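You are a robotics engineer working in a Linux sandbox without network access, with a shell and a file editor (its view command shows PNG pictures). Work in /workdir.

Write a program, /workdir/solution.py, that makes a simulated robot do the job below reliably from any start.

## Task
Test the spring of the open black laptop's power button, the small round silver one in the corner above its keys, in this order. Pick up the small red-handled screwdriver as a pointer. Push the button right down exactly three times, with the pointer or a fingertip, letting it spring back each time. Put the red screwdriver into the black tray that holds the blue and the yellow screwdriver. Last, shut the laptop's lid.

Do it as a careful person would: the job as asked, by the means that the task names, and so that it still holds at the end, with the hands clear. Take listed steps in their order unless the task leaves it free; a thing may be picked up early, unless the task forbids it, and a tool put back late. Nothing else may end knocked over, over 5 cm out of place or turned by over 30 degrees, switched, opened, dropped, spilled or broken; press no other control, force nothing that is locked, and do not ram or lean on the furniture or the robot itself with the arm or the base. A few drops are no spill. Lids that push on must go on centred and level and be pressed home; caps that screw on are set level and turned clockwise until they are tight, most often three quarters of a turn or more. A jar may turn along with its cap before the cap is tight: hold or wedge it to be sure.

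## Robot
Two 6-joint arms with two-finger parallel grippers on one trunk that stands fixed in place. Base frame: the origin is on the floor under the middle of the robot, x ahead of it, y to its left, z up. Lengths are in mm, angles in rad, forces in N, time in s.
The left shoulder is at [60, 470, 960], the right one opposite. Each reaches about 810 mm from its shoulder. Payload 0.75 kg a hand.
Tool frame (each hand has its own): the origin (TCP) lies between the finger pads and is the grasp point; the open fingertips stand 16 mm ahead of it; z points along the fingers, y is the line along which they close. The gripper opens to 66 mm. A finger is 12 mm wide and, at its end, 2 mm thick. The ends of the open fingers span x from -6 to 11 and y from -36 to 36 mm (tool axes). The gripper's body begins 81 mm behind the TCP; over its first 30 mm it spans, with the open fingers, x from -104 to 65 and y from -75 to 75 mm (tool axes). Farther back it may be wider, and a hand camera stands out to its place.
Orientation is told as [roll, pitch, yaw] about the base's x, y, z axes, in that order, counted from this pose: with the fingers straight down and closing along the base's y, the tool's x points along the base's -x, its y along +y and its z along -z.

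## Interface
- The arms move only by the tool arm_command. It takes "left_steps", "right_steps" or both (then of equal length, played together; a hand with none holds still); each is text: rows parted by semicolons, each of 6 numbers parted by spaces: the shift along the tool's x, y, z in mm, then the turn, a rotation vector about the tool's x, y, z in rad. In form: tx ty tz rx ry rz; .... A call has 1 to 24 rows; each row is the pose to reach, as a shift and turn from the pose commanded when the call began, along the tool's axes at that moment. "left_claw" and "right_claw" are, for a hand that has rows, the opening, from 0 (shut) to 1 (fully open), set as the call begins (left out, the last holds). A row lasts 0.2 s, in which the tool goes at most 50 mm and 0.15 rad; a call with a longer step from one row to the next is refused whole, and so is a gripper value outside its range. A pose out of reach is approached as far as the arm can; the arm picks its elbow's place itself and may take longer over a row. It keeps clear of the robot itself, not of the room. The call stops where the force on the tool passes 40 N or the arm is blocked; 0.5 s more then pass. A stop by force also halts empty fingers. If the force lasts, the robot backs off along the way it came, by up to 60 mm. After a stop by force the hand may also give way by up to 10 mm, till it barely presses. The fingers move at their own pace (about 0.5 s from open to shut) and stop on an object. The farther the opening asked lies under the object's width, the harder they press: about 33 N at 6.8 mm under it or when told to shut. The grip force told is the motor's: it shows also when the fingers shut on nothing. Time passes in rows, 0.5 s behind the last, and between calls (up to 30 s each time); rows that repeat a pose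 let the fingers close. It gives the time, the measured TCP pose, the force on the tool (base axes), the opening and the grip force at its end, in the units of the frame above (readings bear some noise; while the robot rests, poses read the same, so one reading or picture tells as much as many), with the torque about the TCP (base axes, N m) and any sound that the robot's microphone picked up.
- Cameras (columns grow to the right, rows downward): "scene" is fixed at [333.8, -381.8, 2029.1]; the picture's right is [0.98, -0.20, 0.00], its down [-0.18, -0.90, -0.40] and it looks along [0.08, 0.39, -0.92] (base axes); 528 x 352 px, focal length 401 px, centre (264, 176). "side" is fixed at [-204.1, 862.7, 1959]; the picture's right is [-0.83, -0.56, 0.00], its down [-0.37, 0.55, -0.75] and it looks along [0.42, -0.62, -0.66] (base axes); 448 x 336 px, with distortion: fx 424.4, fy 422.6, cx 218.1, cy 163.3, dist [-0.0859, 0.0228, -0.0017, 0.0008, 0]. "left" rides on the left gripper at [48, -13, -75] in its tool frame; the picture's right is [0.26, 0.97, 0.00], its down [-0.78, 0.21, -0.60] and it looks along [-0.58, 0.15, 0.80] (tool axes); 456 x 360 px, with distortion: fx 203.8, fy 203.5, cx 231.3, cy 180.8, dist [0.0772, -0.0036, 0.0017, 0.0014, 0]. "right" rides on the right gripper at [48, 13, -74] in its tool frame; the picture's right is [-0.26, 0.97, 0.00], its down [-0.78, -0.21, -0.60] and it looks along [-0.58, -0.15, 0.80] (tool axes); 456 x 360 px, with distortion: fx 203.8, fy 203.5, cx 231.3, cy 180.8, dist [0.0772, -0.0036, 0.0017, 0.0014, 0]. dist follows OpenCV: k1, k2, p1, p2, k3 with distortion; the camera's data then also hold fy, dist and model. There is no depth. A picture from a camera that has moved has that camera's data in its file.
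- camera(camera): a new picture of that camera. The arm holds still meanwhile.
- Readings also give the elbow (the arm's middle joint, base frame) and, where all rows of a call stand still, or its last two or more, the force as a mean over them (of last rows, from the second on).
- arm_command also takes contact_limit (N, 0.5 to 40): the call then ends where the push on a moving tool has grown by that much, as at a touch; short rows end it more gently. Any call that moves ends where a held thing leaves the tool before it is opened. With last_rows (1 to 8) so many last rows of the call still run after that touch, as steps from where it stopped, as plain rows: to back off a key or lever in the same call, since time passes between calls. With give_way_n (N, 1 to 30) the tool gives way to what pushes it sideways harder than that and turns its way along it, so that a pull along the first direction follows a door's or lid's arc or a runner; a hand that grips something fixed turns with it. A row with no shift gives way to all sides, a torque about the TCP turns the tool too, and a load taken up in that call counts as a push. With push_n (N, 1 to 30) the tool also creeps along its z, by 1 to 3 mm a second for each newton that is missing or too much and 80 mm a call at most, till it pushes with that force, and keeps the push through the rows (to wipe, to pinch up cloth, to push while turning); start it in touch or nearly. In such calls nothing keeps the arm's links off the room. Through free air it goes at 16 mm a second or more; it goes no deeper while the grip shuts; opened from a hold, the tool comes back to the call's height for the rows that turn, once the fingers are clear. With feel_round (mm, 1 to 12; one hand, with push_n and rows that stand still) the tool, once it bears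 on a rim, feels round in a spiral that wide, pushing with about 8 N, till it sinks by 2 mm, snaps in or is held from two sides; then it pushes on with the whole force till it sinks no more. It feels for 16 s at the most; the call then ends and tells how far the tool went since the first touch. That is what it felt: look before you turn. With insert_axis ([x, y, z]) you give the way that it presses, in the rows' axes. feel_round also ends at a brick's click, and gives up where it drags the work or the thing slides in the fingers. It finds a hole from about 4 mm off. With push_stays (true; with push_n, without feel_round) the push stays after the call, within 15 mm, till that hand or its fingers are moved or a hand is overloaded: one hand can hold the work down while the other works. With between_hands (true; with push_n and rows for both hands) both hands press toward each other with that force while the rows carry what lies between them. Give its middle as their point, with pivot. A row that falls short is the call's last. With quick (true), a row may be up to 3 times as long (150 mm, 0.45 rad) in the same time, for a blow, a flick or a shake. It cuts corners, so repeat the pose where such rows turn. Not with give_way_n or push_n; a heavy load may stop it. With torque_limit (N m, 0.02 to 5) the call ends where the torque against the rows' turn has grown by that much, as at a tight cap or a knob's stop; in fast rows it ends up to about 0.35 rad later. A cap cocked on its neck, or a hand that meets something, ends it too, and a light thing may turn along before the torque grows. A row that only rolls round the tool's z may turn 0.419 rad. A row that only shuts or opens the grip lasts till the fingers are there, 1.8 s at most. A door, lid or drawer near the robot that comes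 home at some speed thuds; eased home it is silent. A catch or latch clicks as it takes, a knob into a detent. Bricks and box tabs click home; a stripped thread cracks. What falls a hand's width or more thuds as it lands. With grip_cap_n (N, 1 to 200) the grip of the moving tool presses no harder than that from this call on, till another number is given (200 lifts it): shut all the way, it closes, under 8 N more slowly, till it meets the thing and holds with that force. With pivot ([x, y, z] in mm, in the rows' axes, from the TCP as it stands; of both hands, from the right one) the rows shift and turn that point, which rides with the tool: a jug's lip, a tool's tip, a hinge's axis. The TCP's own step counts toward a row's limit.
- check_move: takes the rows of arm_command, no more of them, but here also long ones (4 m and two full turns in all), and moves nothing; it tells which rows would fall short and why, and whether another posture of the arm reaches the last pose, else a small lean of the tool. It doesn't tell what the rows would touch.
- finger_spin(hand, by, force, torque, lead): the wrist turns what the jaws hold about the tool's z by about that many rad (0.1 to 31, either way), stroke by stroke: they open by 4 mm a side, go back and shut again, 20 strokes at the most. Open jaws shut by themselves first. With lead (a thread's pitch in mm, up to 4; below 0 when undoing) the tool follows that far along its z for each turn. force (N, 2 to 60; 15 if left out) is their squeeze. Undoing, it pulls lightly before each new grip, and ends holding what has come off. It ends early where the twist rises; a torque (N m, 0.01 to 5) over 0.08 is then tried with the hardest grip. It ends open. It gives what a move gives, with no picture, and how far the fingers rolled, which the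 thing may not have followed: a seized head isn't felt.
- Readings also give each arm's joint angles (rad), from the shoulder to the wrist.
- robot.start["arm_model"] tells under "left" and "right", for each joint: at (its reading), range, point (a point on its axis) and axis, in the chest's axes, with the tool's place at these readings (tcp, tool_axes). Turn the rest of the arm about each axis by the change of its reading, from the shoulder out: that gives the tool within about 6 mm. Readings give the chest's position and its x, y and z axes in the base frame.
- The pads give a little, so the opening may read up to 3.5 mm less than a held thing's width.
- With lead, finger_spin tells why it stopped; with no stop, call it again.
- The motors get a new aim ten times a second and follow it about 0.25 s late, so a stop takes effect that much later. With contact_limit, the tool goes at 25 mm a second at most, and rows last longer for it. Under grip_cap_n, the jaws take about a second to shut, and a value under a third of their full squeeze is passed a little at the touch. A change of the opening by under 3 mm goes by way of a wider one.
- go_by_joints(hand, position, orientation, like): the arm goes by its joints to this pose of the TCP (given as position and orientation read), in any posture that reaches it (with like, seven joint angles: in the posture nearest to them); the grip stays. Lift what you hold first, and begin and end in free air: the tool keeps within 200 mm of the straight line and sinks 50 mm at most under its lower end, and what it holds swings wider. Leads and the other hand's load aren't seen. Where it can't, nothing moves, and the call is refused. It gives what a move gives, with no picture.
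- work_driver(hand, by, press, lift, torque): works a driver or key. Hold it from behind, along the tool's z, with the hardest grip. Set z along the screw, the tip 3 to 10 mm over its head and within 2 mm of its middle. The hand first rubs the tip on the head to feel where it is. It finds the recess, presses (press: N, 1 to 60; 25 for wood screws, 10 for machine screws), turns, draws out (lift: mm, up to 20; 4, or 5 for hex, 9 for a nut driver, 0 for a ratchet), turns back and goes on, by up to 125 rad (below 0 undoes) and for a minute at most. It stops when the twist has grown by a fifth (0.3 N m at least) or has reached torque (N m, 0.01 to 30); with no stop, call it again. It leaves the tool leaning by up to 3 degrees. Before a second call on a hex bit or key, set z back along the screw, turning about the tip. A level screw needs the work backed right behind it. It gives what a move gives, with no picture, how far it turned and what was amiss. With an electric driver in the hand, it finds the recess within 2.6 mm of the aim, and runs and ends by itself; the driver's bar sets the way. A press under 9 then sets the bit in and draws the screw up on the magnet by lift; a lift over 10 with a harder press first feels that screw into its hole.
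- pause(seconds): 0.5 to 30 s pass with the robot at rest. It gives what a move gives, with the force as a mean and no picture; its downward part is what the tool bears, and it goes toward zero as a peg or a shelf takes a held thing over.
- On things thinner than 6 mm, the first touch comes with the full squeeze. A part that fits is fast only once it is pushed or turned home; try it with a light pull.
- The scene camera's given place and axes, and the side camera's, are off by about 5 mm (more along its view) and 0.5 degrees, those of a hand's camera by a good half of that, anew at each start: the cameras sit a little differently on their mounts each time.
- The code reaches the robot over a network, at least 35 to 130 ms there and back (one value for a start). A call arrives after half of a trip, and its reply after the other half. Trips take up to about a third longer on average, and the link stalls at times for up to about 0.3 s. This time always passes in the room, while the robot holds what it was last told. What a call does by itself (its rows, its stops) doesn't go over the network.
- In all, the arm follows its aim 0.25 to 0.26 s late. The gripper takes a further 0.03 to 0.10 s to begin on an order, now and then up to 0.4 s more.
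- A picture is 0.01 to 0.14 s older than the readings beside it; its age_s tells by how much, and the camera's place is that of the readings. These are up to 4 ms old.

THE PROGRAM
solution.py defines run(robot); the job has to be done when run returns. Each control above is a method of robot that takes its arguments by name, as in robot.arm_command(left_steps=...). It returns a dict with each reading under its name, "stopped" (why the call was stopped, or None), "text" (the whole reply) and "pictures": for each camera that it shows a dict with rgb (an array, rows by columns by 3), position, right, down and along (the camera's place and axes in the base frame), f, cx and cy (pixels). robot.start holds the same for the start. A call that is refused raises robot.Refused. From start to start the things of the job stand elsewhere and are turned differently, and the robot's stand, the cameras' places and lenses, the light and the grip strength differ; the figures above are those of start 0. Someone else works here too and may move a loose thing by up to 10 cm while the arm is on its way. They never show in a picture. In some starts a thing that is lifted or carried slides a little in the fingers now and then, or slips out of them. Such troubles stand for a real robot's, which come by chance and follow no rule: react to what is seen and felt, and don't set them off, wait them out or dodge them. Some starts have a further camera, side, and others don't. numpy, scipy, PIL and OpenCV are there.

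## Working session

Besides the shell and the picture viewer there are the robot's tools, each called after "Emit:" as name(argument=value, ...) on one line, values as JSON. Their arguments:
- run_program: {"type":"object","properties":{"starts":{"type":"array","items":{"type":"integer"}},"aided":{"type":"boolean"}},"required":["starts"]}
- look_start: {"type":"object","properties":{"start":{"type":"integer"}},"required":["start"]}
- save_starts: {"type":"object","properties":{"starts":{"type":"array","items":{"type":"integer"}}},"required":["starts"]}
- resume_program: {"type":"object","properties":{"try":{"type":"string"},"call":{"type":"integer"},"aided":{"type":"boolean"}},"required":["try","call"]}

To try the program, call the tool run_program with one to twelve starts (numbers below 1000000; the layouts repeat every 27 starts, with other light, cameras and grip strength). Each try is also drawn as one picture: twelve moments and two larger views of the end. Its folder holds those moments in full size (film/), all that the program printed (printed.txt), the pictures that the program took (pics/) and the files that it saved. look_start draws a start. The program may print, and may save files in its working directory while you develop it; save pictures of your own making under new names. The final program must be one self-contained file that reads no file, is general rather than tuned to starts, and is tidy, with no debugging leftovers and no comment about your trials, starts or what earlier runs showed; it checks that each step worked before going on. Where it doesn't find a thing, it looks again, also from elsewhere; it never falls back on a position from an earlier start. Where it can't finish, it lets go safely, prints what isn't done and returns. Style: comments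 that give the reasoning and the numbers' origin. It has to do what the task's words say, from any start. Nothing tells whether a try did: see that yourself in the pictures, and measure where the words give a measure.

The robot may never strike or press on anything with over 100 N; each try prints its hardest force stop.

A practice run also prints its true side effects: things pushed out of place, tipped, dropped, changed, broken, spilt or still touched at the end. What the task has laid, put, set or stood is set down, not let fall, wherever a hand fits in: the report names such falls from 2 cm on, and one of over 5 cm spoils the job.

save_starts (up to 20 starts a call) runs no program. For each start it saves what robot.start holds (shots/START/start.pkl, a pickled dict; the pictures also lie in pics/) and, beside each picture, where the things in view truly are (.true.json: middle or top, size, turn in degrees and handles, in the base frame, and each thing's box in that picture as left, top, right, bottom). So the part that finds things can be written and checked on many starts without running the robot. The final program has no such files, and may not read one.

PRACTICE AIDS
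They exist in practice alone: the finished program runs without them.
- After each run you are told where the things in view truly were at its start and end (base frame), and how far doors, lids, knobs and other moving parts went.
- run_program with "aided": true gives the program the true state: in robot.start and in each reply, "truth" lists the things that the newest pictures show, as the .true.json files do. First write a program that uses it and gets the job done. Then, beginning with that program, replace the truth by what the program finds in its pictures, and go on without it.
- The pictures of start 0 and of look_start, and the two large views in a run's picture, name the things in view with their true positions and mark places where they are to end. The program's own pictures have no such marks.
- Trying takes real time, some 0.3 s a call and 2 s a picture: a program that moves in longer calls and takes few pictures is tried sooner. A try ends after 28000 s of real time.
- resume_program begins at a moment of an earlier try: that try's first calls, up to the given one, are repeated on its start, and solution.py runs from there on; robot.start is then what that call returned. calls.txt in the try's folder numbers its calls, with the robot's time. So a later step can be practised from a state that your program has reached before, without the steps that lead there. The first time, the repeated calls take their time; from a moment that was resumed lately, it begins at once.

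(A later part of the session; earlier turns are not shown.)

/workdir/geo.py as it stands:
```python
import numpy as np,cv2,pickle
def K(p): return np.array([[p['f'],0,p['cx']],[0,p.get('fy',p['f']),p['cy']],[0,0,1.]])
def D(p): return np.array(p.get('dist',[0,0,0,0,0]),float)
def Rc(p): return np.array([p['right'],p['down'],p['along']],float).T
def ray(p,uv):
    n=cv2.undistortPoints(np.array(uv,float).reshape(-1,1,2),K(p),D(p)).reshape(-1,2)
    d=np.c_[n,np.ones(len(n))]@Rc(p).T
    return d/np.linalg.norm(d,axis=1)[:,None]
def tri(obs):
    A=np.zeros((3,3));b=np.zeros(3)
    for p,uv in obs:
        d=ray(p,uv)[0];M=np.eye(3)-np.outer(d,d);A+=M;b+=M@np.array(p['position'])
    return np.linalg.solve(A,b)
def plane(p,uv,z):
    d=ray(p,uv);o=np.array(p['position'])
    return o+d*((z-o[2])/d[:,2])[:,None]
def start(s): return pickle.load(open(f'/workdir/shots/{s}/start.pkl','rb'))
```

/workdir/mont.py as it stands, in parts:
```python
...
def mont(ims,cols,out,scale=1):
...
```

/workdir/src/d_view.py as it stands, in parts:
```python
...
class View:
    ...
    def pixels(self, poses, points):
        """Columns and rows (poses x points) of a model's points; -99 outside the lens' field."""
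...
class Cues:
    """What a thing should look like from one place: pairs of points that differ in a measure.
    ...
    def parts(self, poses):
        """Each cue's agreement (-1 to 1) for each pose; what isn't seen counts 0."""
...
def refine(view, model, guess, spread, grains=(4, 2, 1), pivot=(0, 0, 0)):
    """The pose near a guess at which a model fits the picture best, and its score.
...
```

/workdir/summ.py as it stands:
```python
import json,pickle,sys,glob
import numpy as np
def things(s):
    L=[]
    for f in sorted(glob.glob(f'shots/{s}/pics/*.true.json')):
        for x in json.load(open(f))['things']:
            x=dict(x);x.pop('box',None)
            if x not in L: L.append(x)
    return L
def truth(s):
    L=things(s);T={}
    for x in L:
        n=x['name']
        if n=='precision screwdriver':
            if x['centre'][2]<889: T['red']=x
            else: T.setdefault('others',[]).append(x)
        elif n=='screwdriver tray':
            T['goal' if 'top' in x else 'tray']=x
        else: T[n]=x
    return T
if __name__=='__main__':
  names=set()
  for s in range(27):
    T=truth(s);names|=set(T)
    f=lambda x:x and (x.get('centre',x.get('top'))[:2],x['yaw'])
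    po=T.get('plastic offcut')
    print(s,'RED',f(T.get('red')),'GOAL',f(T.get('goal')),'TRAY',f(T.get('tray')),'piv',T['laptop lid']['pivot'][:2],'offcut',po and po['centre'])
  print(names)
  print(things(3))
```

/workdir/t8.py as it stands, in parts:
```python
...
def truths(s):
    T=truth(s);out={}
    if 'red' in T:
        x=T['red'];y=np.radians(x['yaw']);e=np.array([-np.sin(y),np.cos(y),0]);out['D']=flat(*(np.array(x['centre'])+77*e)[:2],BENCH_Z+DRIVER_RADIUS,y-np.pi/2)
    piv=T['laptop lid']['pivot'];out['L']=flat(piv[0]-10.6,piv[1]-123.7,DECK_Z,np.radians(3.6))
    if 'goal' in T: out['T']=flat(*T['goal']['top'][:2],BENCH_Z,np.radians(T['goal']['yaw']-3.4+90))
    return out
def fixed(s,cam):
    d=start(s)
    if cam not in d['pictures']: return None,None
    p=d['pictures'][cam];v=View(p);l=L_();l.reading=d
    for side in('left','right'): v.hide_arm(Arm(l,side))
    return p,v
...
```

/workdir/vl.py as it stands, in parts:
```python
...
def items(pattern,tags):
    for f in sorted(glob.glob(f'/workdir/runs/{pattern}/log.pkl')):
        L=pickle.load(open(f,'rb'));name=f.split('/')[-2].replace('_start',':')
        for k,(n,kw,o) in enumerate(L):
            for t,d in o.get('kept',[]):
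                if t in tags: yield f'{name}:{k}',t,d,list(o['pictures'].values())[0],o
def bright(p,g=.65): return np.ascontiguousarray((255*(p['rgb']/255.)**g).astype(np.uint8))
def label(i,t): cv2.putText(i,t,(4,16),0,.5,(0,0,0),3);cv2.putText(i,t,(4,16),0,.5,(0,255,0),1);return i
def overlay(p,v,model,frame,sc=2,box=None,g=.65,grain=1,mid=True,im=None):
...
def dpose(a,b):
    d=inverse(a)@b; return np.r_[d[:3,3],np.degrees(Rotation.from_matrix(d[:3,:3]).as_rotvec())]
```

```bash
cd /workdir && cat src/e_job.py src/x_dev.py src/y_aided.py
```

```text
# ----------------------------------------------------------------------------
# The job
# ----------------------------------------------------------------------------
# The grip lies on the black part of the handle: near enough to the cap for a stiff
# pointer, far enough for the hand to clear the deck.
GRIP_STATION = 35.0
GRIP_GAP = 30.0


class Job:
    def __init__(self, robot):
        self.link = Link(robot)
        self.right, self.left = Arm(self.link, "right"), Arm(self.link, "left")
        self.laptop = self.tray = None
        self.lid_angle = LID_OPEN
        self.held = None
        self.presses = 0

    # -- getting about --------------------------------------------------------
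    def clearance(self, tool, gap, held=None):
        """The least distance from the hand, and what it holds, to the laptop and the tray."""
        points = apply(tool, hand_outline(gap))
        if held is not None:
            points = np.vstack([points, apply(tool @ held, driver_outline())])
        return min(laptop_distance(points, self.laptop, self.lid_angle),
                   tray_distance(points, self.tray), points[:, 2].min() - BENCH_Z + 20)

    def travel(self, arm, goal, gap=None):
        """Go to a tool pose by the shortest of a few routes that keeps 30 mm off things."""
        held = self.held if arm.holding else None
        width = max(arm.gap, gap or 0)

        def stopovers(tool):
            inward = unit((arm.shoulder - tool[:3, 3]) * (1, 1, 0))
            poses = [shifted(tool, up * UP + back * inward)
                     for up, back in ((40, 0), (90, 0), (40, 100), (110, 100), (180, 160))]
            return [[]] + [[arm.solve(p)] for p in poses if arm.reaches(p)]

        def lacking(route):
            tools = [arm.forward(a + share * (b - a)) for a, b in zip(route, route[1:])
                     for share in np.linspace(0, 1, 4 + int(5 * np.abs(b - a).max()))]
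            places = np.array([tool[:3, 3] for tool in tools])
            clear = np.array([self.clearance(tool, width, held) for tool in tools])
            way = np.r_[0, np.cumsum(np.linalg.norm(np.diff(places, axis=0), axis=1))]
            # Near either end no more can be asked than the end itself has.
            wanted = np.minimum(30, np.minimum(clear[0] + way / 5, clear[-1] + (way[-1] - way) / 5))
            return (wanted - clear).max() + way[-1] / 100 + len(route) / 2

        for _ in range(3):
            route = min(([arm.joints] + first + last + [arm.solve(goal)]
                         for first in stopovers(arm.tool) for last in stopovers(goal)), key=lacking)
            note("travel", arm.side, len(route), lacking(route))  #dev
            if arm.follow([q for a, b in zip(route, route[1:]) for q in arm.sweep(a, b)], gap):
                return
        raise Trouble(f"the {arm.side} arm is held up on its way")

    # -- picking up -----------------------------------------------------------
    def plan_grip(self, driver):
        """The tool pose to take the screwdriver, and whether that grip will do for the job.

        A grip for the job stands nearly upright on the handle. Where that is out of reach,
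        any slanted grip serves to fetch the screwdriver nearer.
        """
        upright = itertools.product([GRIP_STATION], (0, 5, -5, 10), (0, 6, -6, 12, -12), (0, 12, -12))
        slanted = itertools.product((20, 45, 75), range(-35, 36, 7), range(-21, 22, 7),
                                    (0, 20, -20, 35, -35, 180, 160, -160, 145, -145))
        for fit, choices in ((True, upright), (False, slanted)):
            plans = []
            for station, pitch, roll, skew in choices:
                tool = driver @ grip_frame(station, *np.radians([pitch, roll, skew]))
                if not (self.right.reaches(tool) and self.right.reaches(backed(tool, 30))):
                    continue
                clear = self.clearance(tool, GRIP_GAP)
                unwinding = abs(self.right.solve(tool)[5] - self.right.joints[5])
                cost = (abs(pitch) / (1 if fit else 3) + abs(roll) + min(abs(skew), 180 - abs(skew)) / 2
                        + 3 * max(0, 10 - clear) + 2 * unwinding)
                if clear > 2:
                    plans.append((cost, tool, (station, pitch, roll, skew)))
            if plans:
                cost, tool, how = min(plans, key=lambda plan: plan[0])
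                note("grip", fit, how, cost)  #dev
                return tool, fit
        raise Trouble("the red screwdriver lies where no grip reaches it")

    def within_reach(self, arm, tool):
        """The pose itself, or the nearest one toward the shoulder that the arm reaches."""
        inward = unit((arm.shoulder - tool[:3, 3]) * (1, 1, 0))
        excess = max(0, arm.stretch(tool) - REACH)
        return shifted(tool, 1.2 * excess * inward)

    def grasp(self, driver):
        """Home in on the screwdriver and shut the fingers on it.

        The hand camera's errors shrink with its distance, so it looks anew from 100, 30
        and 10 mm. Returns whether the grip will do for the job, or None after a miss.
        """
        arm, distance = self.right, 100
        tool, fit = self.plan_grip(driver)
        for _ in range(8):
            above = self.within_reach(arm, backed(tool, distance))
            if np.abs(arm.solve(above) - arm.joints).max() > 0.5:
                self.travel(arm, above, GRIP_GAP)
            else:
                arm.move(above, gap=GRIP_GAP)
            seen = self.see_driver(driver)
            if seen is None:
                return None
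            driver, before = seen, tool
            tool, fit = self.plan_grip(driver)
            shift = np.linalg.norm(tool[:3, 3] - before[:3, 3])
            note("homing", distance, shift, angle_between(tool, before), state(arm, above))  #dev
            if shift > 40 or angle_between(tool, before) > 0.5:
                distance = 100
            elif distance == 100 or shift > 12:
                distance = 30
            elif distance == 30 or shift > 5:
                distance = 12
            else:
                break
        else:
            return None
        arm.move(backed(tool, 5), step=5)
        arm.touch_down(25)
        arm.ease()
        note("down", state(arm, tool))  #dev
        self.link.call("camera", camera="right")  #dev
        arm.set_gap(0)
        note("shut", state(arm, tool))  #dev
        if not 9 < arm.gap < 15:
            self.let_go(GRIP_GAP)
            return None
        self.held = inverse(arm.tool) @ driver
        self.held[1, 3] = 0
        arm.holding = True
        return fit

    def let_go(self, gap):
        """Open the fingers where they are and draw them straight up."""
        arm = self.right
        arm.holding = False
        arm.ease()
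        arm.set_gap(gap)
        arm.lift(12)
        arm.move(self.within_reach(arm, shifted(arm.tool, 55 * UP)))

    def fetch_nearer(self):
        """Carry the screwdriver just above the bench to where an upright grip reaches it."""
        arm = self.right
        arm.lift(8)
        start = arm.tool
        inward = unit((arm.shoulder - start[:3, 3]) * (1, 1, 0))
        choices = []
        for way, veer in itertools.product(range(30, 260, 15), np.radians(range(-60, 61, 15))):
            goal = shifted(start, way * turn(z=veer) @ inward)
            driver = goal @ self.held
            ends = apply(driver, driver_outline())
            upright = driver @ grip_frame(GRIP_STATION)
            room = min(tray_distance(ends, self.tray), laptop_distance(ends, self.laptop),
                       min(self.clearance(shifted(start, share * (goal - start)[:3, 3]), 12, self.held)
                           for share in (0.3, 0.6, 1)) + 20)
            if arm.reaches(goal):
                choices.append((2 * max(0, arm.stretch(upright) - REACH + 30) + 3 * max(0, 45 - room)
                                + way / 5, goal))
        goal = min(choices, key=lambda choice: choice[0])[1]
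        arm.move(goal, step=10)
        arm.touch_down(30)
        driver = arm.tool @ self.held
        self.let_go(GRIP_GAP)
        return lying(driver)

    def pick_up(self):
        driver = self.find_driver()
        for _ in range(7):
            fit = self.grasp(driver)
            if fit:
                self.right.lift(15)
                self.see_held()
                return
            driver = self.find_driver() if fit is None else self.fetch_nearer()
        raise Trouble("the red screwdriver could not be picked up")

    # -- the button -----------------------------------------------------------
    def plan_pointer(self):
        """Tool axes, in the laptop's frame, for pressing with the screwdriver's cap.

        The button lies 16 mm from the lid, so the hand comes in aslant from the front
        right; of the slants within reach it takes the one with the most room.
        """
        arm, button, plans = self.right, apply(self.laptop, (0, 0, BUTTON_TOP)), []
        outline = hand_outline(12)
        for azimuth, dip, roll in itertools.product(range(40, 91, 5), range(25, 46, 5), range(-50, 21, 10)):
            axes = pointer_axes(*np.radians([azimuth, dip, roll]))
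            tool = pointing(self.laptop[:3, :3] @ axes, self.held, button)
            if all(map(arm.reaches, (shifted(tool, 15 * UP), shifted(tool, -15 * UP),
                                     backed(shifted(tool, 10 * UP), 110)))):
                points = apply(tool, outline)
                shaft = apply(tool @ self.held, driver_outline(25))
                clear = min(laptop_distance(points, self.laptop), tray_distance(points, self.tray),
                            laptop_distance(shaft, self.laptop) - 5)
                lean = np.degrees(np.arccos((tool @ self.held)[2, 0]))
                # The steeper the fingers, the better the camera sees the deck.
                plans.append((2 * min(clear, 13) - 0.2 * lean + 0.15 * dip, axes, (azimuth, dip, roll, clear)))
        if not plans:
            raise Trouble("the button is out of reach")
        note("pointer", max(plans, key=lambda plan: plan[0])[2])  #dev
        return max(plans, key=lambda plan: plan[0])[1]

    def test_button(self):
        arm = self.right
        axes = self.laptop[:3, :3] @ self.plan_pointer()
        seen = self.laptop

        def hover(height):
            return pointing(axes, self.held, apply(seen, (0, 0, BUTTON_TOP + height)))

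        self.travel(arm, backed(hover(-5), 110))
        seen = self.see_laptop(seen)
        for height, distance in ((4, 55), (8, 20), (9, 0)):
            goal = backed(hover(height), distance)
            arm.move(goal, step=10)
            note("approach", distance, state(arm, goal))  #dev
            seen = self.see_laptop(seen)
        for _ in range(4):
            if self.presses >= 3:
                break
            before = self.link.clicks
            arm.touch_down(30, firm=6, step=3, until=lambda: self.link.clicks > before)
            if self.link.clicks > before:
                arm.stroke(-2.5)
            note("pressed", self.link.clicks, state(arm, hover(0)))  #dev
            self.link.call("camera", camera="right")  #dev
            arm.lift(10)
            note("lifted", self.link.clicks, state(arm, hover(10)))  #dev
            self.presses += self.link.clicks - before
        arm.move(backed(hover(20), 110))

    # -- the tray -------------------------------------------------------------
    def stow(self):
        arm = self.right
        tray, lane = self.tray, -12
        berth = pose((DRIVER_LENGTH / 2, lane, TRAY_FLOOR + DRIVER_RADIUS), turn(z=np.pi))
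        if tray[0, 0] > 0:
            berth = pose((-DRIVER_LENGTH / 2, lane, TRAY_FLOOR + DRIVER_RADIUS))

        def above(height):
            return shifted(self.tray @ berth @ inverse(self.held), height * UP)

        self.travel(arm, self.within_reach(arm, above(110)))
        self.see_tray()
        for height in (50, 18):
            arm.move(above(height))
            note("tray", height, state(arm, above(height)))  #dev
            self.see_tray()
        arm.move(above(6), step=5)
        arm.touch_down(25)
        note("down", state(arm, above(0)))  #dev
        self.let_go(20)
        self.link.call("camera", camera="right")  #dev

    # -- the lid --------------------------------------------------------------
    def hook(self, angle, overlap=40):
        """The left hand's pose for pushing the lid at this angle (degrees) by its left edge.

        The laptop is light and may overhang the bench. So the fingers pull near the lid's
        top, where it takes the least force, and end between the hinge and the laptop's
        middle, where pressing cannot tip it.
        """
        radius = np.interp(angle, (10, 55), (80, 185))
        dip = np.radians(np.interp(angle, (10, 80), (50, 25)))
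        lid = lid_frame(self.laptop, np.radians(angle))
        tip = apply(lid, (-radius, DECK_Y[1] - overlap, LID_BACK + 4))
        return backed(pose(tip, self.laptop[:3, :3] @ pointer_axes(-np.pi / 2, dip, 0)), FINGERTIP)

    def shut_lid(self):
        arm = self.left
        self.travel(arm, self.hook(104, -50), gap=0)
        self.link.call("camera", camera="left")  #dev
        keep("lid", guess=self.laptop, tool=arm.tool, gap=arm.gap)  #dev
        arm.move(self.hook(104))
        note("behind", state(arm, self.hook(104)))  #dev
        angles = np.r_[np.arange(103, 16, -1.0), np.arange(16, 5, -0.35)]
        arm.follow([arm.solve(self.hook(angle)) for angle in angles], touching=True)
        arm.touch_down(25, firm=13, step=3)
        note("closed", state(arm, self.hook(0)))  #dev
        arm.lift(15)
        self.lid_angle = 0
        arm.move(shifted(arm.tool, 100 * UP))
        self.link.call("camera", camera="left")  #dev
        keep("shut", guess=self.laptop, tool=arm.tool, gap=arm.gap)  #dev
        self.travel(arm, pose((330, 470, 1120), FINGERS_DOWN))
        self.link.call("camera", camera="scene")  #dev

    def run(self):
        self.survey()
        self.pick_up()
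        self.test_button()
        self.stow()
        self.travel(self.right, pose((330, -470, 1080), FINGERS_DOWN))
        self.shut_lid()


import pickle, traceback
np.set_printoptions(precision=1, suppress=True, linewidth=200)
LOG = []
def fmt(v):
    if isinstance(v, (float, np.floating)): return "%.2f" % v
    if isinstance(v, tuple): return "(" + " ".join(map(fmt, v)) + ")"
    return str(v)
def note(*a):
    with open("notes.txt", "a") as f: print("[%d]" % (len(LOG) - 1), *map(fmt, a), file=f)
def keep(tag, **data):
    LOG[-1][2].setdefault("kept", []).append((tag, data))
def state(arm, goal):
    r = arm.link.reading
    return "t=%.0f at %s err %s ang %.1f qerr %s bias %s F %s gap %.1f" % (r["clock"], arm.tool[:3, 3], arm.tool[:3, 3] - goal[:3, 3], np.degrees(angle_between(arm.tool, goal)),
        np.round(1000 * wrap(arm.joints - arm.solve(goal))).astype(int), np.round(1000 * arm.bias).astype(int), r[arm.side + "_force"], arm.gap)
class Spy:
    def __init__(s, robot):
        s.robot, s.start, s.Refused = robot, robot.start, robot.Refused
        LOG.append(("start", {}, dict(robot.start)))
    def __getattr__(s, name):
        def call(**kw):
            o = getattr(s.robot, name)(**kw)
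            LOG.append((name, kw, dict(o)))
            extra = [l for l in o["text"].splitlines() if l.startswith("heard") or "reach" in l]
            if o.get("stopped") or extra: note("   !!", o.get("stopped"), extra)
            return o
        return call


def true_things(link):
    T = {}
    for x in link.reading["truth"]:
        n = x["name"]
        if n == "precision screwdriver":
            if x["centre"][2] < 889: T["red"] = x
            else: T.setdefault("others", []).append(x)
        elif n == "screwdriver tray": T["goal" if "top" in x else "tray"] = x
        else: T[n] = x
    return T
def true_driver(x):
    y = np.radians(x["yaw"]); e = np.array([-np.sin(y), np.cos(y), 0])
    return flat(*(np.array(x["centre"]) + 77 * e)[:2], BENCH_Z + DRIVER_RADIUS, y - np.pi / 2)
class Aided(Job):
    def survey(s):
        T = true_things(s.link); piv = T["laptop lid"]["pivot"]
        s.laptop = flat(piv[0] - 10.6, piv[1] - 123.7, DECK_Z, np.radians(3.6))
        s.tray = flat(*T["goal"]["top"][:2], BENCH_Z, np.radians(T["goal"]["yaw"] - 3.4 + 90))
    def find_driver(s):
        s.link.call("camera", camera="side")
        T = true_things(s.link)
        if "red" not in T:
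            s.link.call("camera", camera="scene"); T = true_things(s.link)
        return true_driver(T["red"])
    def see_driver(s, guess):
        s.link.call("camera", camera="right"); T = true_things(s.link)
        keep("driver", guess=guess, tool=s.right.tool, gap=s.right.gap)
        return true_driver(T["red"]) if "red" in T else s.find_driver()
    def see_held(s):
        s.link.call("camera", camera="right")
        keep("held", held=s.held, tool=s.right.tool, gap=s.right.gap)
    def see_laptop(s, guess):
        s.link.call("camera", camera="right")
        keep("laptop", guess=guess, held=s.held, tool=s.right.tool, gap=s.right.gap)
        return guess
    def see_tray(s):
        s.link.call("camera", camera="right")
        keep("tray", guess=s.tray, held=s.held, tool=s.right.tool, gap=s.right.gap)
def run(robot):
    try:
        Aided(Spy(robot)).run()
    except Exception:
        traceback.print_exc(file=__import__("sys").stdout)
    pickle.dump(LOG, open("log.pkl", "wb"))
```

```bash
cd /workdir && cat vl.py t8.py lv.py mont.py; cat dev/press1.py; ls runs dev v
```

```text
import glob,pickle,sys,time
def src(*names): return ''.join(open(f'/workdir/src/{f}.py').read() for f in names)
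exec(src('a_head','b_arm','c_room','d_view','d2_models'))
def note(*a): pass
from mont import mont
np.set_printoptions(precision=2,suppress=True,linewidth=200)
def load(run): return pickle.load(open(glob.glob(f'/workdir/runs/{run}/log.pkl')[0],'rb'))
def items(pattern,tags):
    for f in sorted(glob.glob(f'/workdir/runs/{pattern}/log.pkl')):
        L=pickle.load(open(f,'rb'));name=f.split('/')[-2].replace('_start',':')
        for k,(n,kw,o) in enumerate(L):
            for t,d in o.get('kept',[]):
                if t in tags: yield f'{name}:{k}',t,d,list(o['pictures'].values())[0],o
def bright(p,g=.65): return np.ascontiguousarray((255*(p['rgb']/255.)**g).astype(np.uint8))
def label(i,t): cv2.putText(i,t,(4,16),0,.5,(0,0,0),3);cv2.putText(i,t,(4,16),0,.5,(0,255,0),1);return i
def overlay(p,v,model,frame,sc=2,box=None,g=.65,grain=1,mid=True,im=None):
    if im is None:
        im=bright(p,g); im[v.hidden>0]//=2
        im=cv2.resize(im,None,fx=sc,fy=sc,interpolation=cv2.INTER_CUBIC)
    c=Cues(v,model,frame,grain)
    for w,m,k,hi,lo in c.pairs:
        near=np.linalg.norm(hi-lo,axis=1).mean()<2.2*c.step*np.linalg.norm(hi-c.eye,axis=1).mean() and mid
        for pts,col in ([((hi+lo)/2,(0,255,0))] if near else [(hi,(255,0,255)),(lo,(0,200,255))]):
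            u,w_=v.pixels(frame[None],pts)
            for a,b in zip(u[0],w_[0]):
                if a!=-99: cv2.circle(im,(int(((a+.5)*sc-.5)*8),int(((b+.5)*sc-.5)*8)),8,col,-1,cv2.LINE_AA,3)
    if box is not None: im=np.ascontiguousarray(im[int(box[1]*sc):int(box[3]*sc),int(box[0]*sc):int(box[2]*sc)])
    return im
def dpose(a,b):
    d=inverse(a)@b; return np.r_[d[:3,3],np.degrees(Rotation.from_matrix(d[:3,:3]).as_rotvec())]
from vl import *
from summ import truth
from geo import start
import vl
class L_: pass
def truths(s):
    T=truth(s);out={}
    if 'red' in T:
        x=T['red'];y=np.radians(x['yaw']);e=np.array([-np.sin(y),np.cos(y),0]);out['D']=flat(*(np.array(x['centre'])+77*e)[:2],BENCH_Z+DRIVER_RADIUS,y-np.pi/2)
    piv=T['laptop lid']['pivot'];out['L']=flat(piv[0]-10.6,piv[1]-123.7,DECK_Z,np.radians(3.6))
    if 'goal' in T: out['T']=flat(*T['goal']['top'][:2],BENCH_Z,np.radians(T['goal']['yaw']-3.4+90))
    return out
def fixed(s,cam):
    d=start(s)
    if cam not in d['pictures']: return None,None
    p=d['pictures'][cam];v=View(p);l=L_();l.reading=d
    for side in('left','right'): v.hide_arm(Arm(l,side))
    return p,v
if __name__=='__main__':
  key=sys.argv[1];thing=dict(D=DRIVER,T=TRAY,L=LAPTOP)[key];ims=[]
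  for s in eval(sys.argv[2]):
    line=''
    for cam in('scene','side'):
        p,v=fixed(s,cam)
        if p is None: continue
        t0=time.time();f,sc=search(v,thing,WORK_AREA);t=time.time()-t0;g=truths(s).get(key)
        if g is None or f is None: line+=f' {cam} {sc:.2f} no truth';continue
        if key=='T' and (inverse(g)@f)[0,0]<0: f=f@pose(axes=turn(z=np.pi))
        e=dpose(g,f);bad=np.linalg.norm(e[:2])>25 or abs(e[5])>8
        line+=f" | {cam} {sc:.2f} {'BAD' if bad else '   '} {e[[0,1,2,5]].round().astype(int)} {Cues(v,thing.model,f,1).parts(f[None])[:,0] if bad or len(sys.argv)>3 else ''}"
        if bad: ims.append(label(overlay(p,v,thing.model,f,1.2),f'{s} {cam}'))
    print(s,line,'%.1fs'%t,flush=True)
  if ims: mont(ims[:12],3,f'v/{key}.png')
import pickle,sys,cv2,numpy as np
from mont import mont
def load(run):
    import glob
    return pickle.load(open(glob.glob(f'/workdir/runs/{run}*/log.pkl')[0],'rb'))
if __name__=='__main__':
    L=load(sys.argv[1]); cols=int(sys.argv[2]); sc=float(sys.argv[3]); ks=list(map(int,sys.argv[4:]))
    ims=[]
    for k,(n,kw,o) in enumerate(L):
        if k==0 or (ks and k not in ks): continue
        for p in o['pictures'].values():
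            i=cv2.resize(p['rgb'],None,fx=sc,fy=sc,interpolation=cv2.INTER_CUBIC)
            i=(255*(i/255.)**0.75).astype(np.uint8)
            cv2.putText(i,str(k),(5,20),0,0.7,(0,255,0),2); ims.append(i)
    mont(ims,cols,'/workdir/v/z.png')
import sys,pickle,cv2,numpy as np
def mont(ims,cols,out,scale=1):
    h=max(i.shape[0] for i in ims);w=max(i.shape[1] for i in ims)
    rows=(len(ims)+cols-1)//cols
    M=np.zeros((rows*h,cols*w,3),np.uint8)
    for k,i in enumerate(ims):
        if i.ndim==2: i=np.dstack([i]*3)
        M[k//cols*h:k//cols*h+i.shape[0],k%cols*w:k%cols*w+i.shape[1]]=i
    if scale!=1: M=cv2.resize(M,None,fx=scale,fy=scale,interpolation=cv2.INTER_CUBIC)
    cv2.imwrite(out,M[...,::-1])
if __name__=='__main__':
    cam=sys.argv[1]; ss=list(map(int,sys.argv[3:]))
    ims=[]
    for s in ss:
        d=pickle.load(open(f'shots/{s}/start.pkl','rb'))
        i=d['pictures'][cam]['rgb'].copy()
        cv2.putText(i,str(s),(5,20),0,0.7,(255,255,0),2)
        ims.append(i)
    mont(ims,3,sys.argv[2])

def run(robot):
    robot.start.setdefault("arm_model", ARM_MODEL)
    link=Link(Spy(robot)); arm=Arm(link,"right")
    arm.stroke(-2)
    arm.aim=arm.joints
    def btn(): return [t.get('now') for t in link.reading.get('truth',[]) if 'power' in t['name']]
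    link.call("camera",camera="right")
    contact=None; extra=0; out=[]
    for k in range(30):
        c0=link.clicks
        if contact is not None:
            arm.stroke(contact-4-(arm.tool[2,3]-arm.held_up()),step=6.0)
        for _ in range(5):
            if link.clicks>c0: break
            arm.stroke(-4,step=4.1)
        c1=link.clicks; h=arm.held_up(); b=btn(); contact=arm.tool[2,3]
        if k%10==9: link.call("camera",camera="right")
        slack = h + arm.lever * (LEAD_RISING[1] - LEAD_FALLING[1])
        arm.stroke(slack+12,step=60)
        note(k,c1-c0,link.clicks-c1,h,b,contact,arm.tool[:3,3])
        out.append("%d%d"%(c1-c0,link.clicks-c1))
    print(" ".join(out))
    pickle.dump(LOG, open("log.pkl", "wb"))
dev:
cal1.py
e1.py
e2.py
e3.py
e4.py
e5.py
lib0.py
lib1.py
lid1.py
model.py
press1.py

runs:
003_start0
004_start9
005_start36
006_start36
007_start1
007_start41
008_start10
008_start14
009_start9
010_start10
010_start9
011_start10
011_start9
012_start0
012_start12
012_start19
012_start20
012_start22
012_start26
012_start4
012_start5
013_start5
014_start4
015_start19
015_start5

v:
D.png
D.txt
L.png
L1.txt
L2.txt
T.png
T.txt
a.png
b.png
cal.pkl
m1.png
m2.png
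m3.png
z.png
z2.png
```

```bash
cd /workdir && export OMP_NUM_THREADS=1 OPENBLAS_NUM_THREADS=1 && cat > t9.py <<'EOF'
from t8 import *
ims=[]
for s in eval(sys.argv[1]):
    for cam in('scene','side'):
        p,v=fixed(s,cam)
        if p is None: continue
        g=truths(s)['L']
        f,sc=refine(v,laptop_model,g,(8,8,3,.5,.5,2),(2,1),LAPTOP.middle)
        print(s,cam,'%.2f'%sc,dpose(g,f),Cues(v,laptop_model,f,1).parts(f[None])[:,0])
        u,w=v.pixels(f[None],[(-50,123,50)]);u,w=int(u[0,0]),int(w[0,0])
        x0=max(0,u-75);y0=max(0,w-70)
        ims.append(label(overlay(p,v,laptop_model,f,3,box=(x0,y0,x0+150,y0+140)),f'{s} {cam}'))
mont(ims[:12],4,'v/a.png')
EOF
python t9.py "[0,1,2,3,4,5,6,7]"
```

```text
0 scene 0.41 [-4.68  2.9  -0.91 -0.05 -0.11  0.42] [ 0.63  0.62  0.8   0.31  0.72 -0.01  0.44]
0 side 0.08 [ 2.68  7.35 -0.71 -0.11 -0.14  1.05] [0.   0.   0.   0.   0.   0.09 0.24]
1 scene 0.35 [-7.33 11.39 -1.06  0.18 -0.03 -0.13] [ 0.6   0.6   0.85  0.41  0.66 -0.04  0.22]
1 side 0.36 [ 5.04  0.52  0.55  0.15 -0.15  0.7 ] [0.53 0.54 0.82 0.39 0.6  0.09 0.26]
2 scene 0.42 [11.88 -6.33  0.24 -0.17 -0.27 -0.04] [0.63 0.63 0.8  0.47 0.66 0.07 0.38]
2 side 0.37 [ 7.87 -4.61 -0.17 -0.21 -0.07  0.46] [0.41 0.44 0.82 0.38 0.51 0.24 0.27]
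3 scene 0.38 [-1.13  2.53  0.65  0.02 -1.32  0.25] [0.57 0.57 0.83 0.46 0.6  0.13 0.12]
3 side 0.37 [-4.64  1.16 -0.32  0.06 -0.1   0.14] [0.48 0.45 0.82 0.33 0.54 0.15 0.35]
4 scene 0.37 [-10.49  -4.84  -0.88   0.06  -0.53  -0.36] [0.57 0.56 0.77 0.39 0.67 0.13 0.07]
4 side 0.40 [3.13 7.32 0.47 0.17 0.12 0.7 ] [0.57 0.57 0.8  0.39 0.66 0.13 0.3 ]
5 scene 0.32 [-7.96 10.94  0.48 -0.4  -0.46 -0.33] [0.49 0.5  0.66 0.27 0.52 0.15 0.15]
5 side 0.42 [ 1.85  2.86 -1.17  0.24 -0.32  0.31] [0.57 0.57 0.83 0.47 0.66 0.2  0.3 ]
6 scene 0.43 [-7.54  2.03 -2.35  0.14 -0.01  0.14] [ 0.68  0.68  0.81  0.43  0.79 -0.03  0.41]
6 side 0.29 [-5.03 -5.68  1.26 -0.1   0.16  0.11] [ 0.56  0.55  0.8   0.38  0.58 -0.01  0.09]
7 scene 0.33 [18.55 -4.43  0.99  0.04 -0.29 -0.23] [ 0.58  0.57  0.87  0.32  0.47 -0.11  0.34]
7 side 0.41 [ 4.08 -9.99  1.05 -0.03 -0.21 -0.26] [0.59 0.58 0.84 0.33 0.67 0.08 0.39]
```

View /workdir/v/a.png

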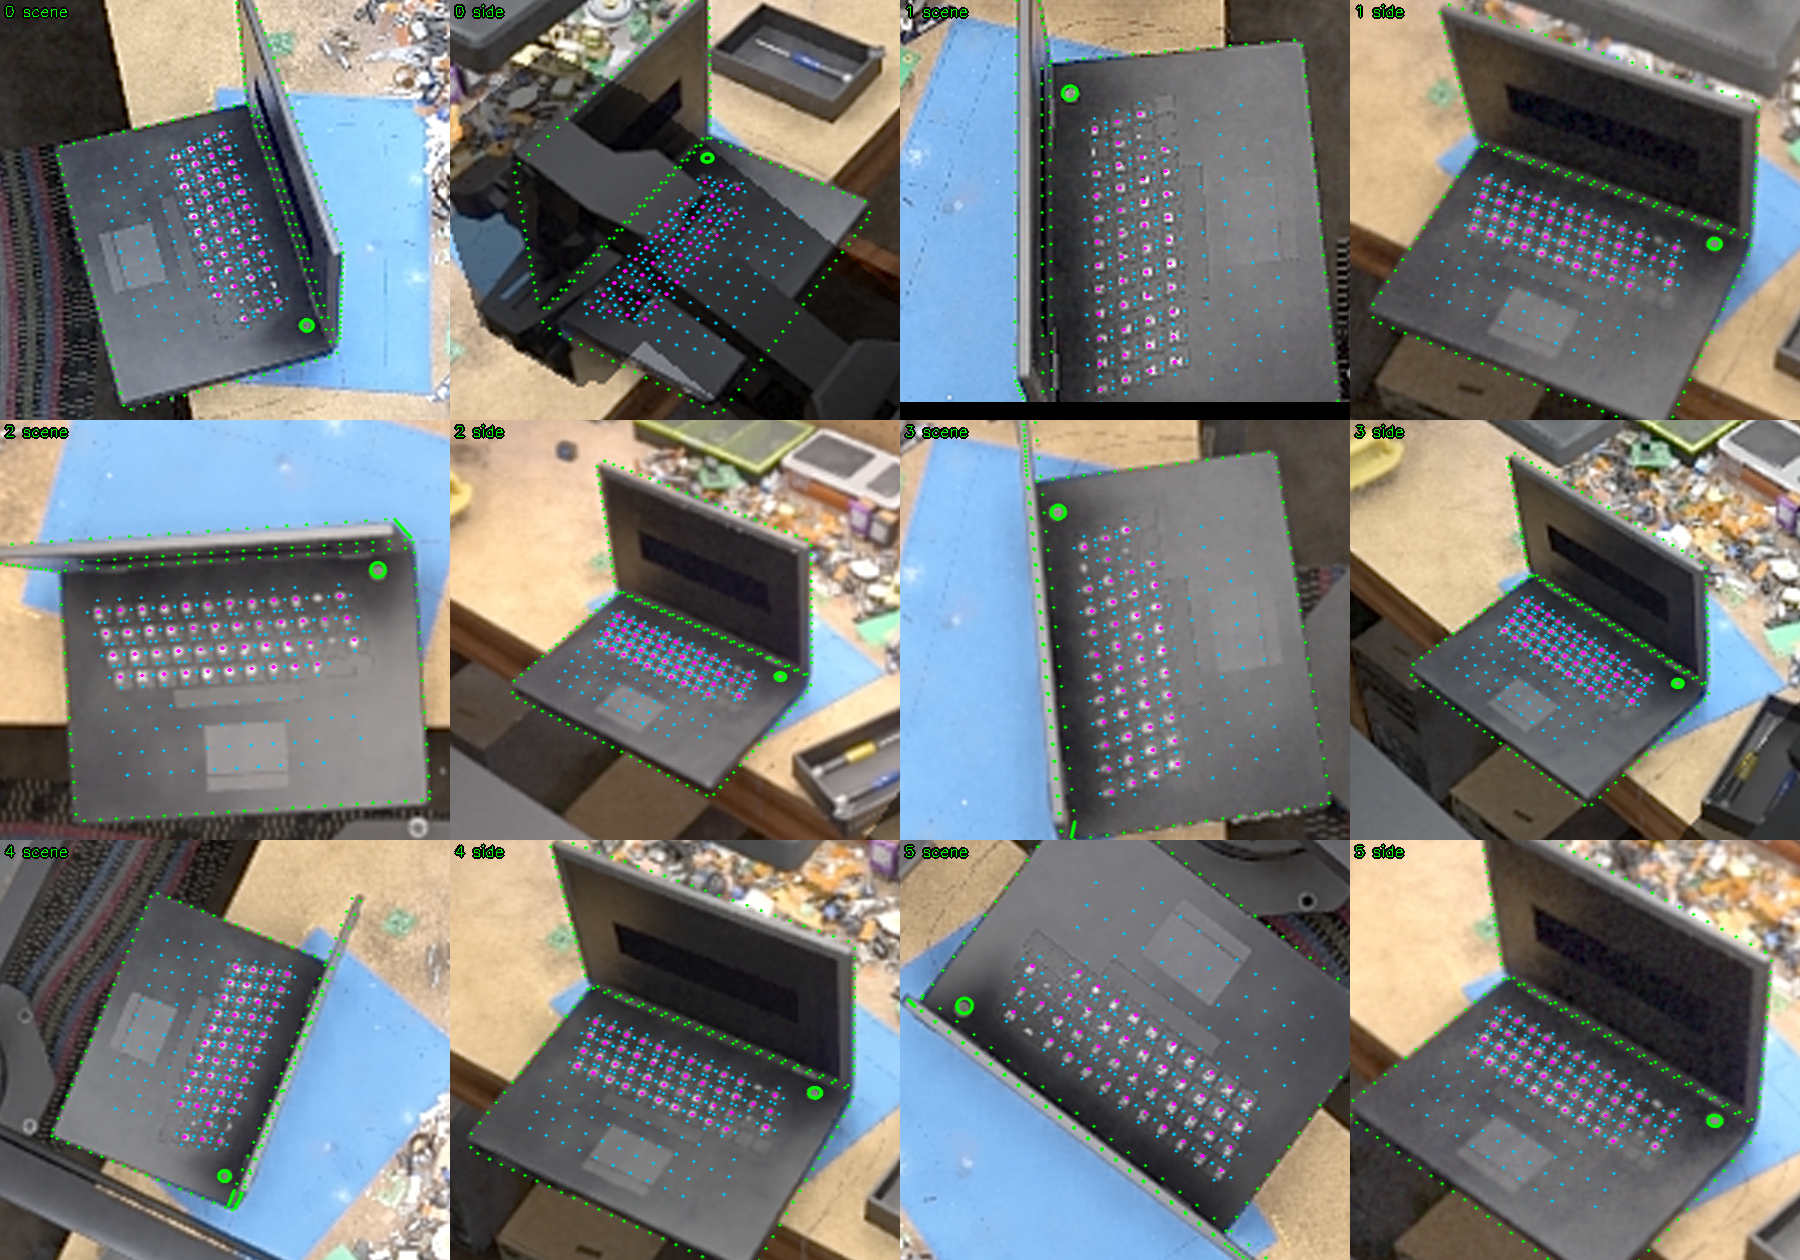

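```bash
cd /workdir && export OMP_NUM_THREADS=1 OPENBLAS_NUM_THREADS=1 && cat > t9.py <<'EOF'
from t8 import *
ims=[]
for s in eval(sys.argv[1]):
    for cam in('scene','side'):
        p,v=fixed(s,cam)
        if p is None or 'T' not in truths(s): continue
        g=truths(s)['T']
        u,w=v.pixels(g[None],[(0,0,20)]);u,w=int(u[0,0]),int(w[0,0])
        x0=max(0,u-45);y0=max(0,w-45)
        im=bright(p); im[v.hidden>0]//=2
        im=cv2.resize(im[y0:y0+90,x0:x0+90],None,fx=2.5,fy=2.5,interpolation=cv2.INTER_CUBIC) if im[y0:y0+90,x0:x0+90].size else np.zeros((10,10,3),np.uint8)
        ims.append(label(im,f'{s} {cam}'))
mont(ims[:48],8,'v/a.png')
ims=[]
for name,t,d,p,o in list(items('012_*',['tray']))[:12]+list(items('015_*',['caltray']))[:4]:
    ims.append(label(bright(p),name))
mont(ims,4,'v/b.png')
EOF
python t9.py "range(27)"
```

```text
(no output)
```

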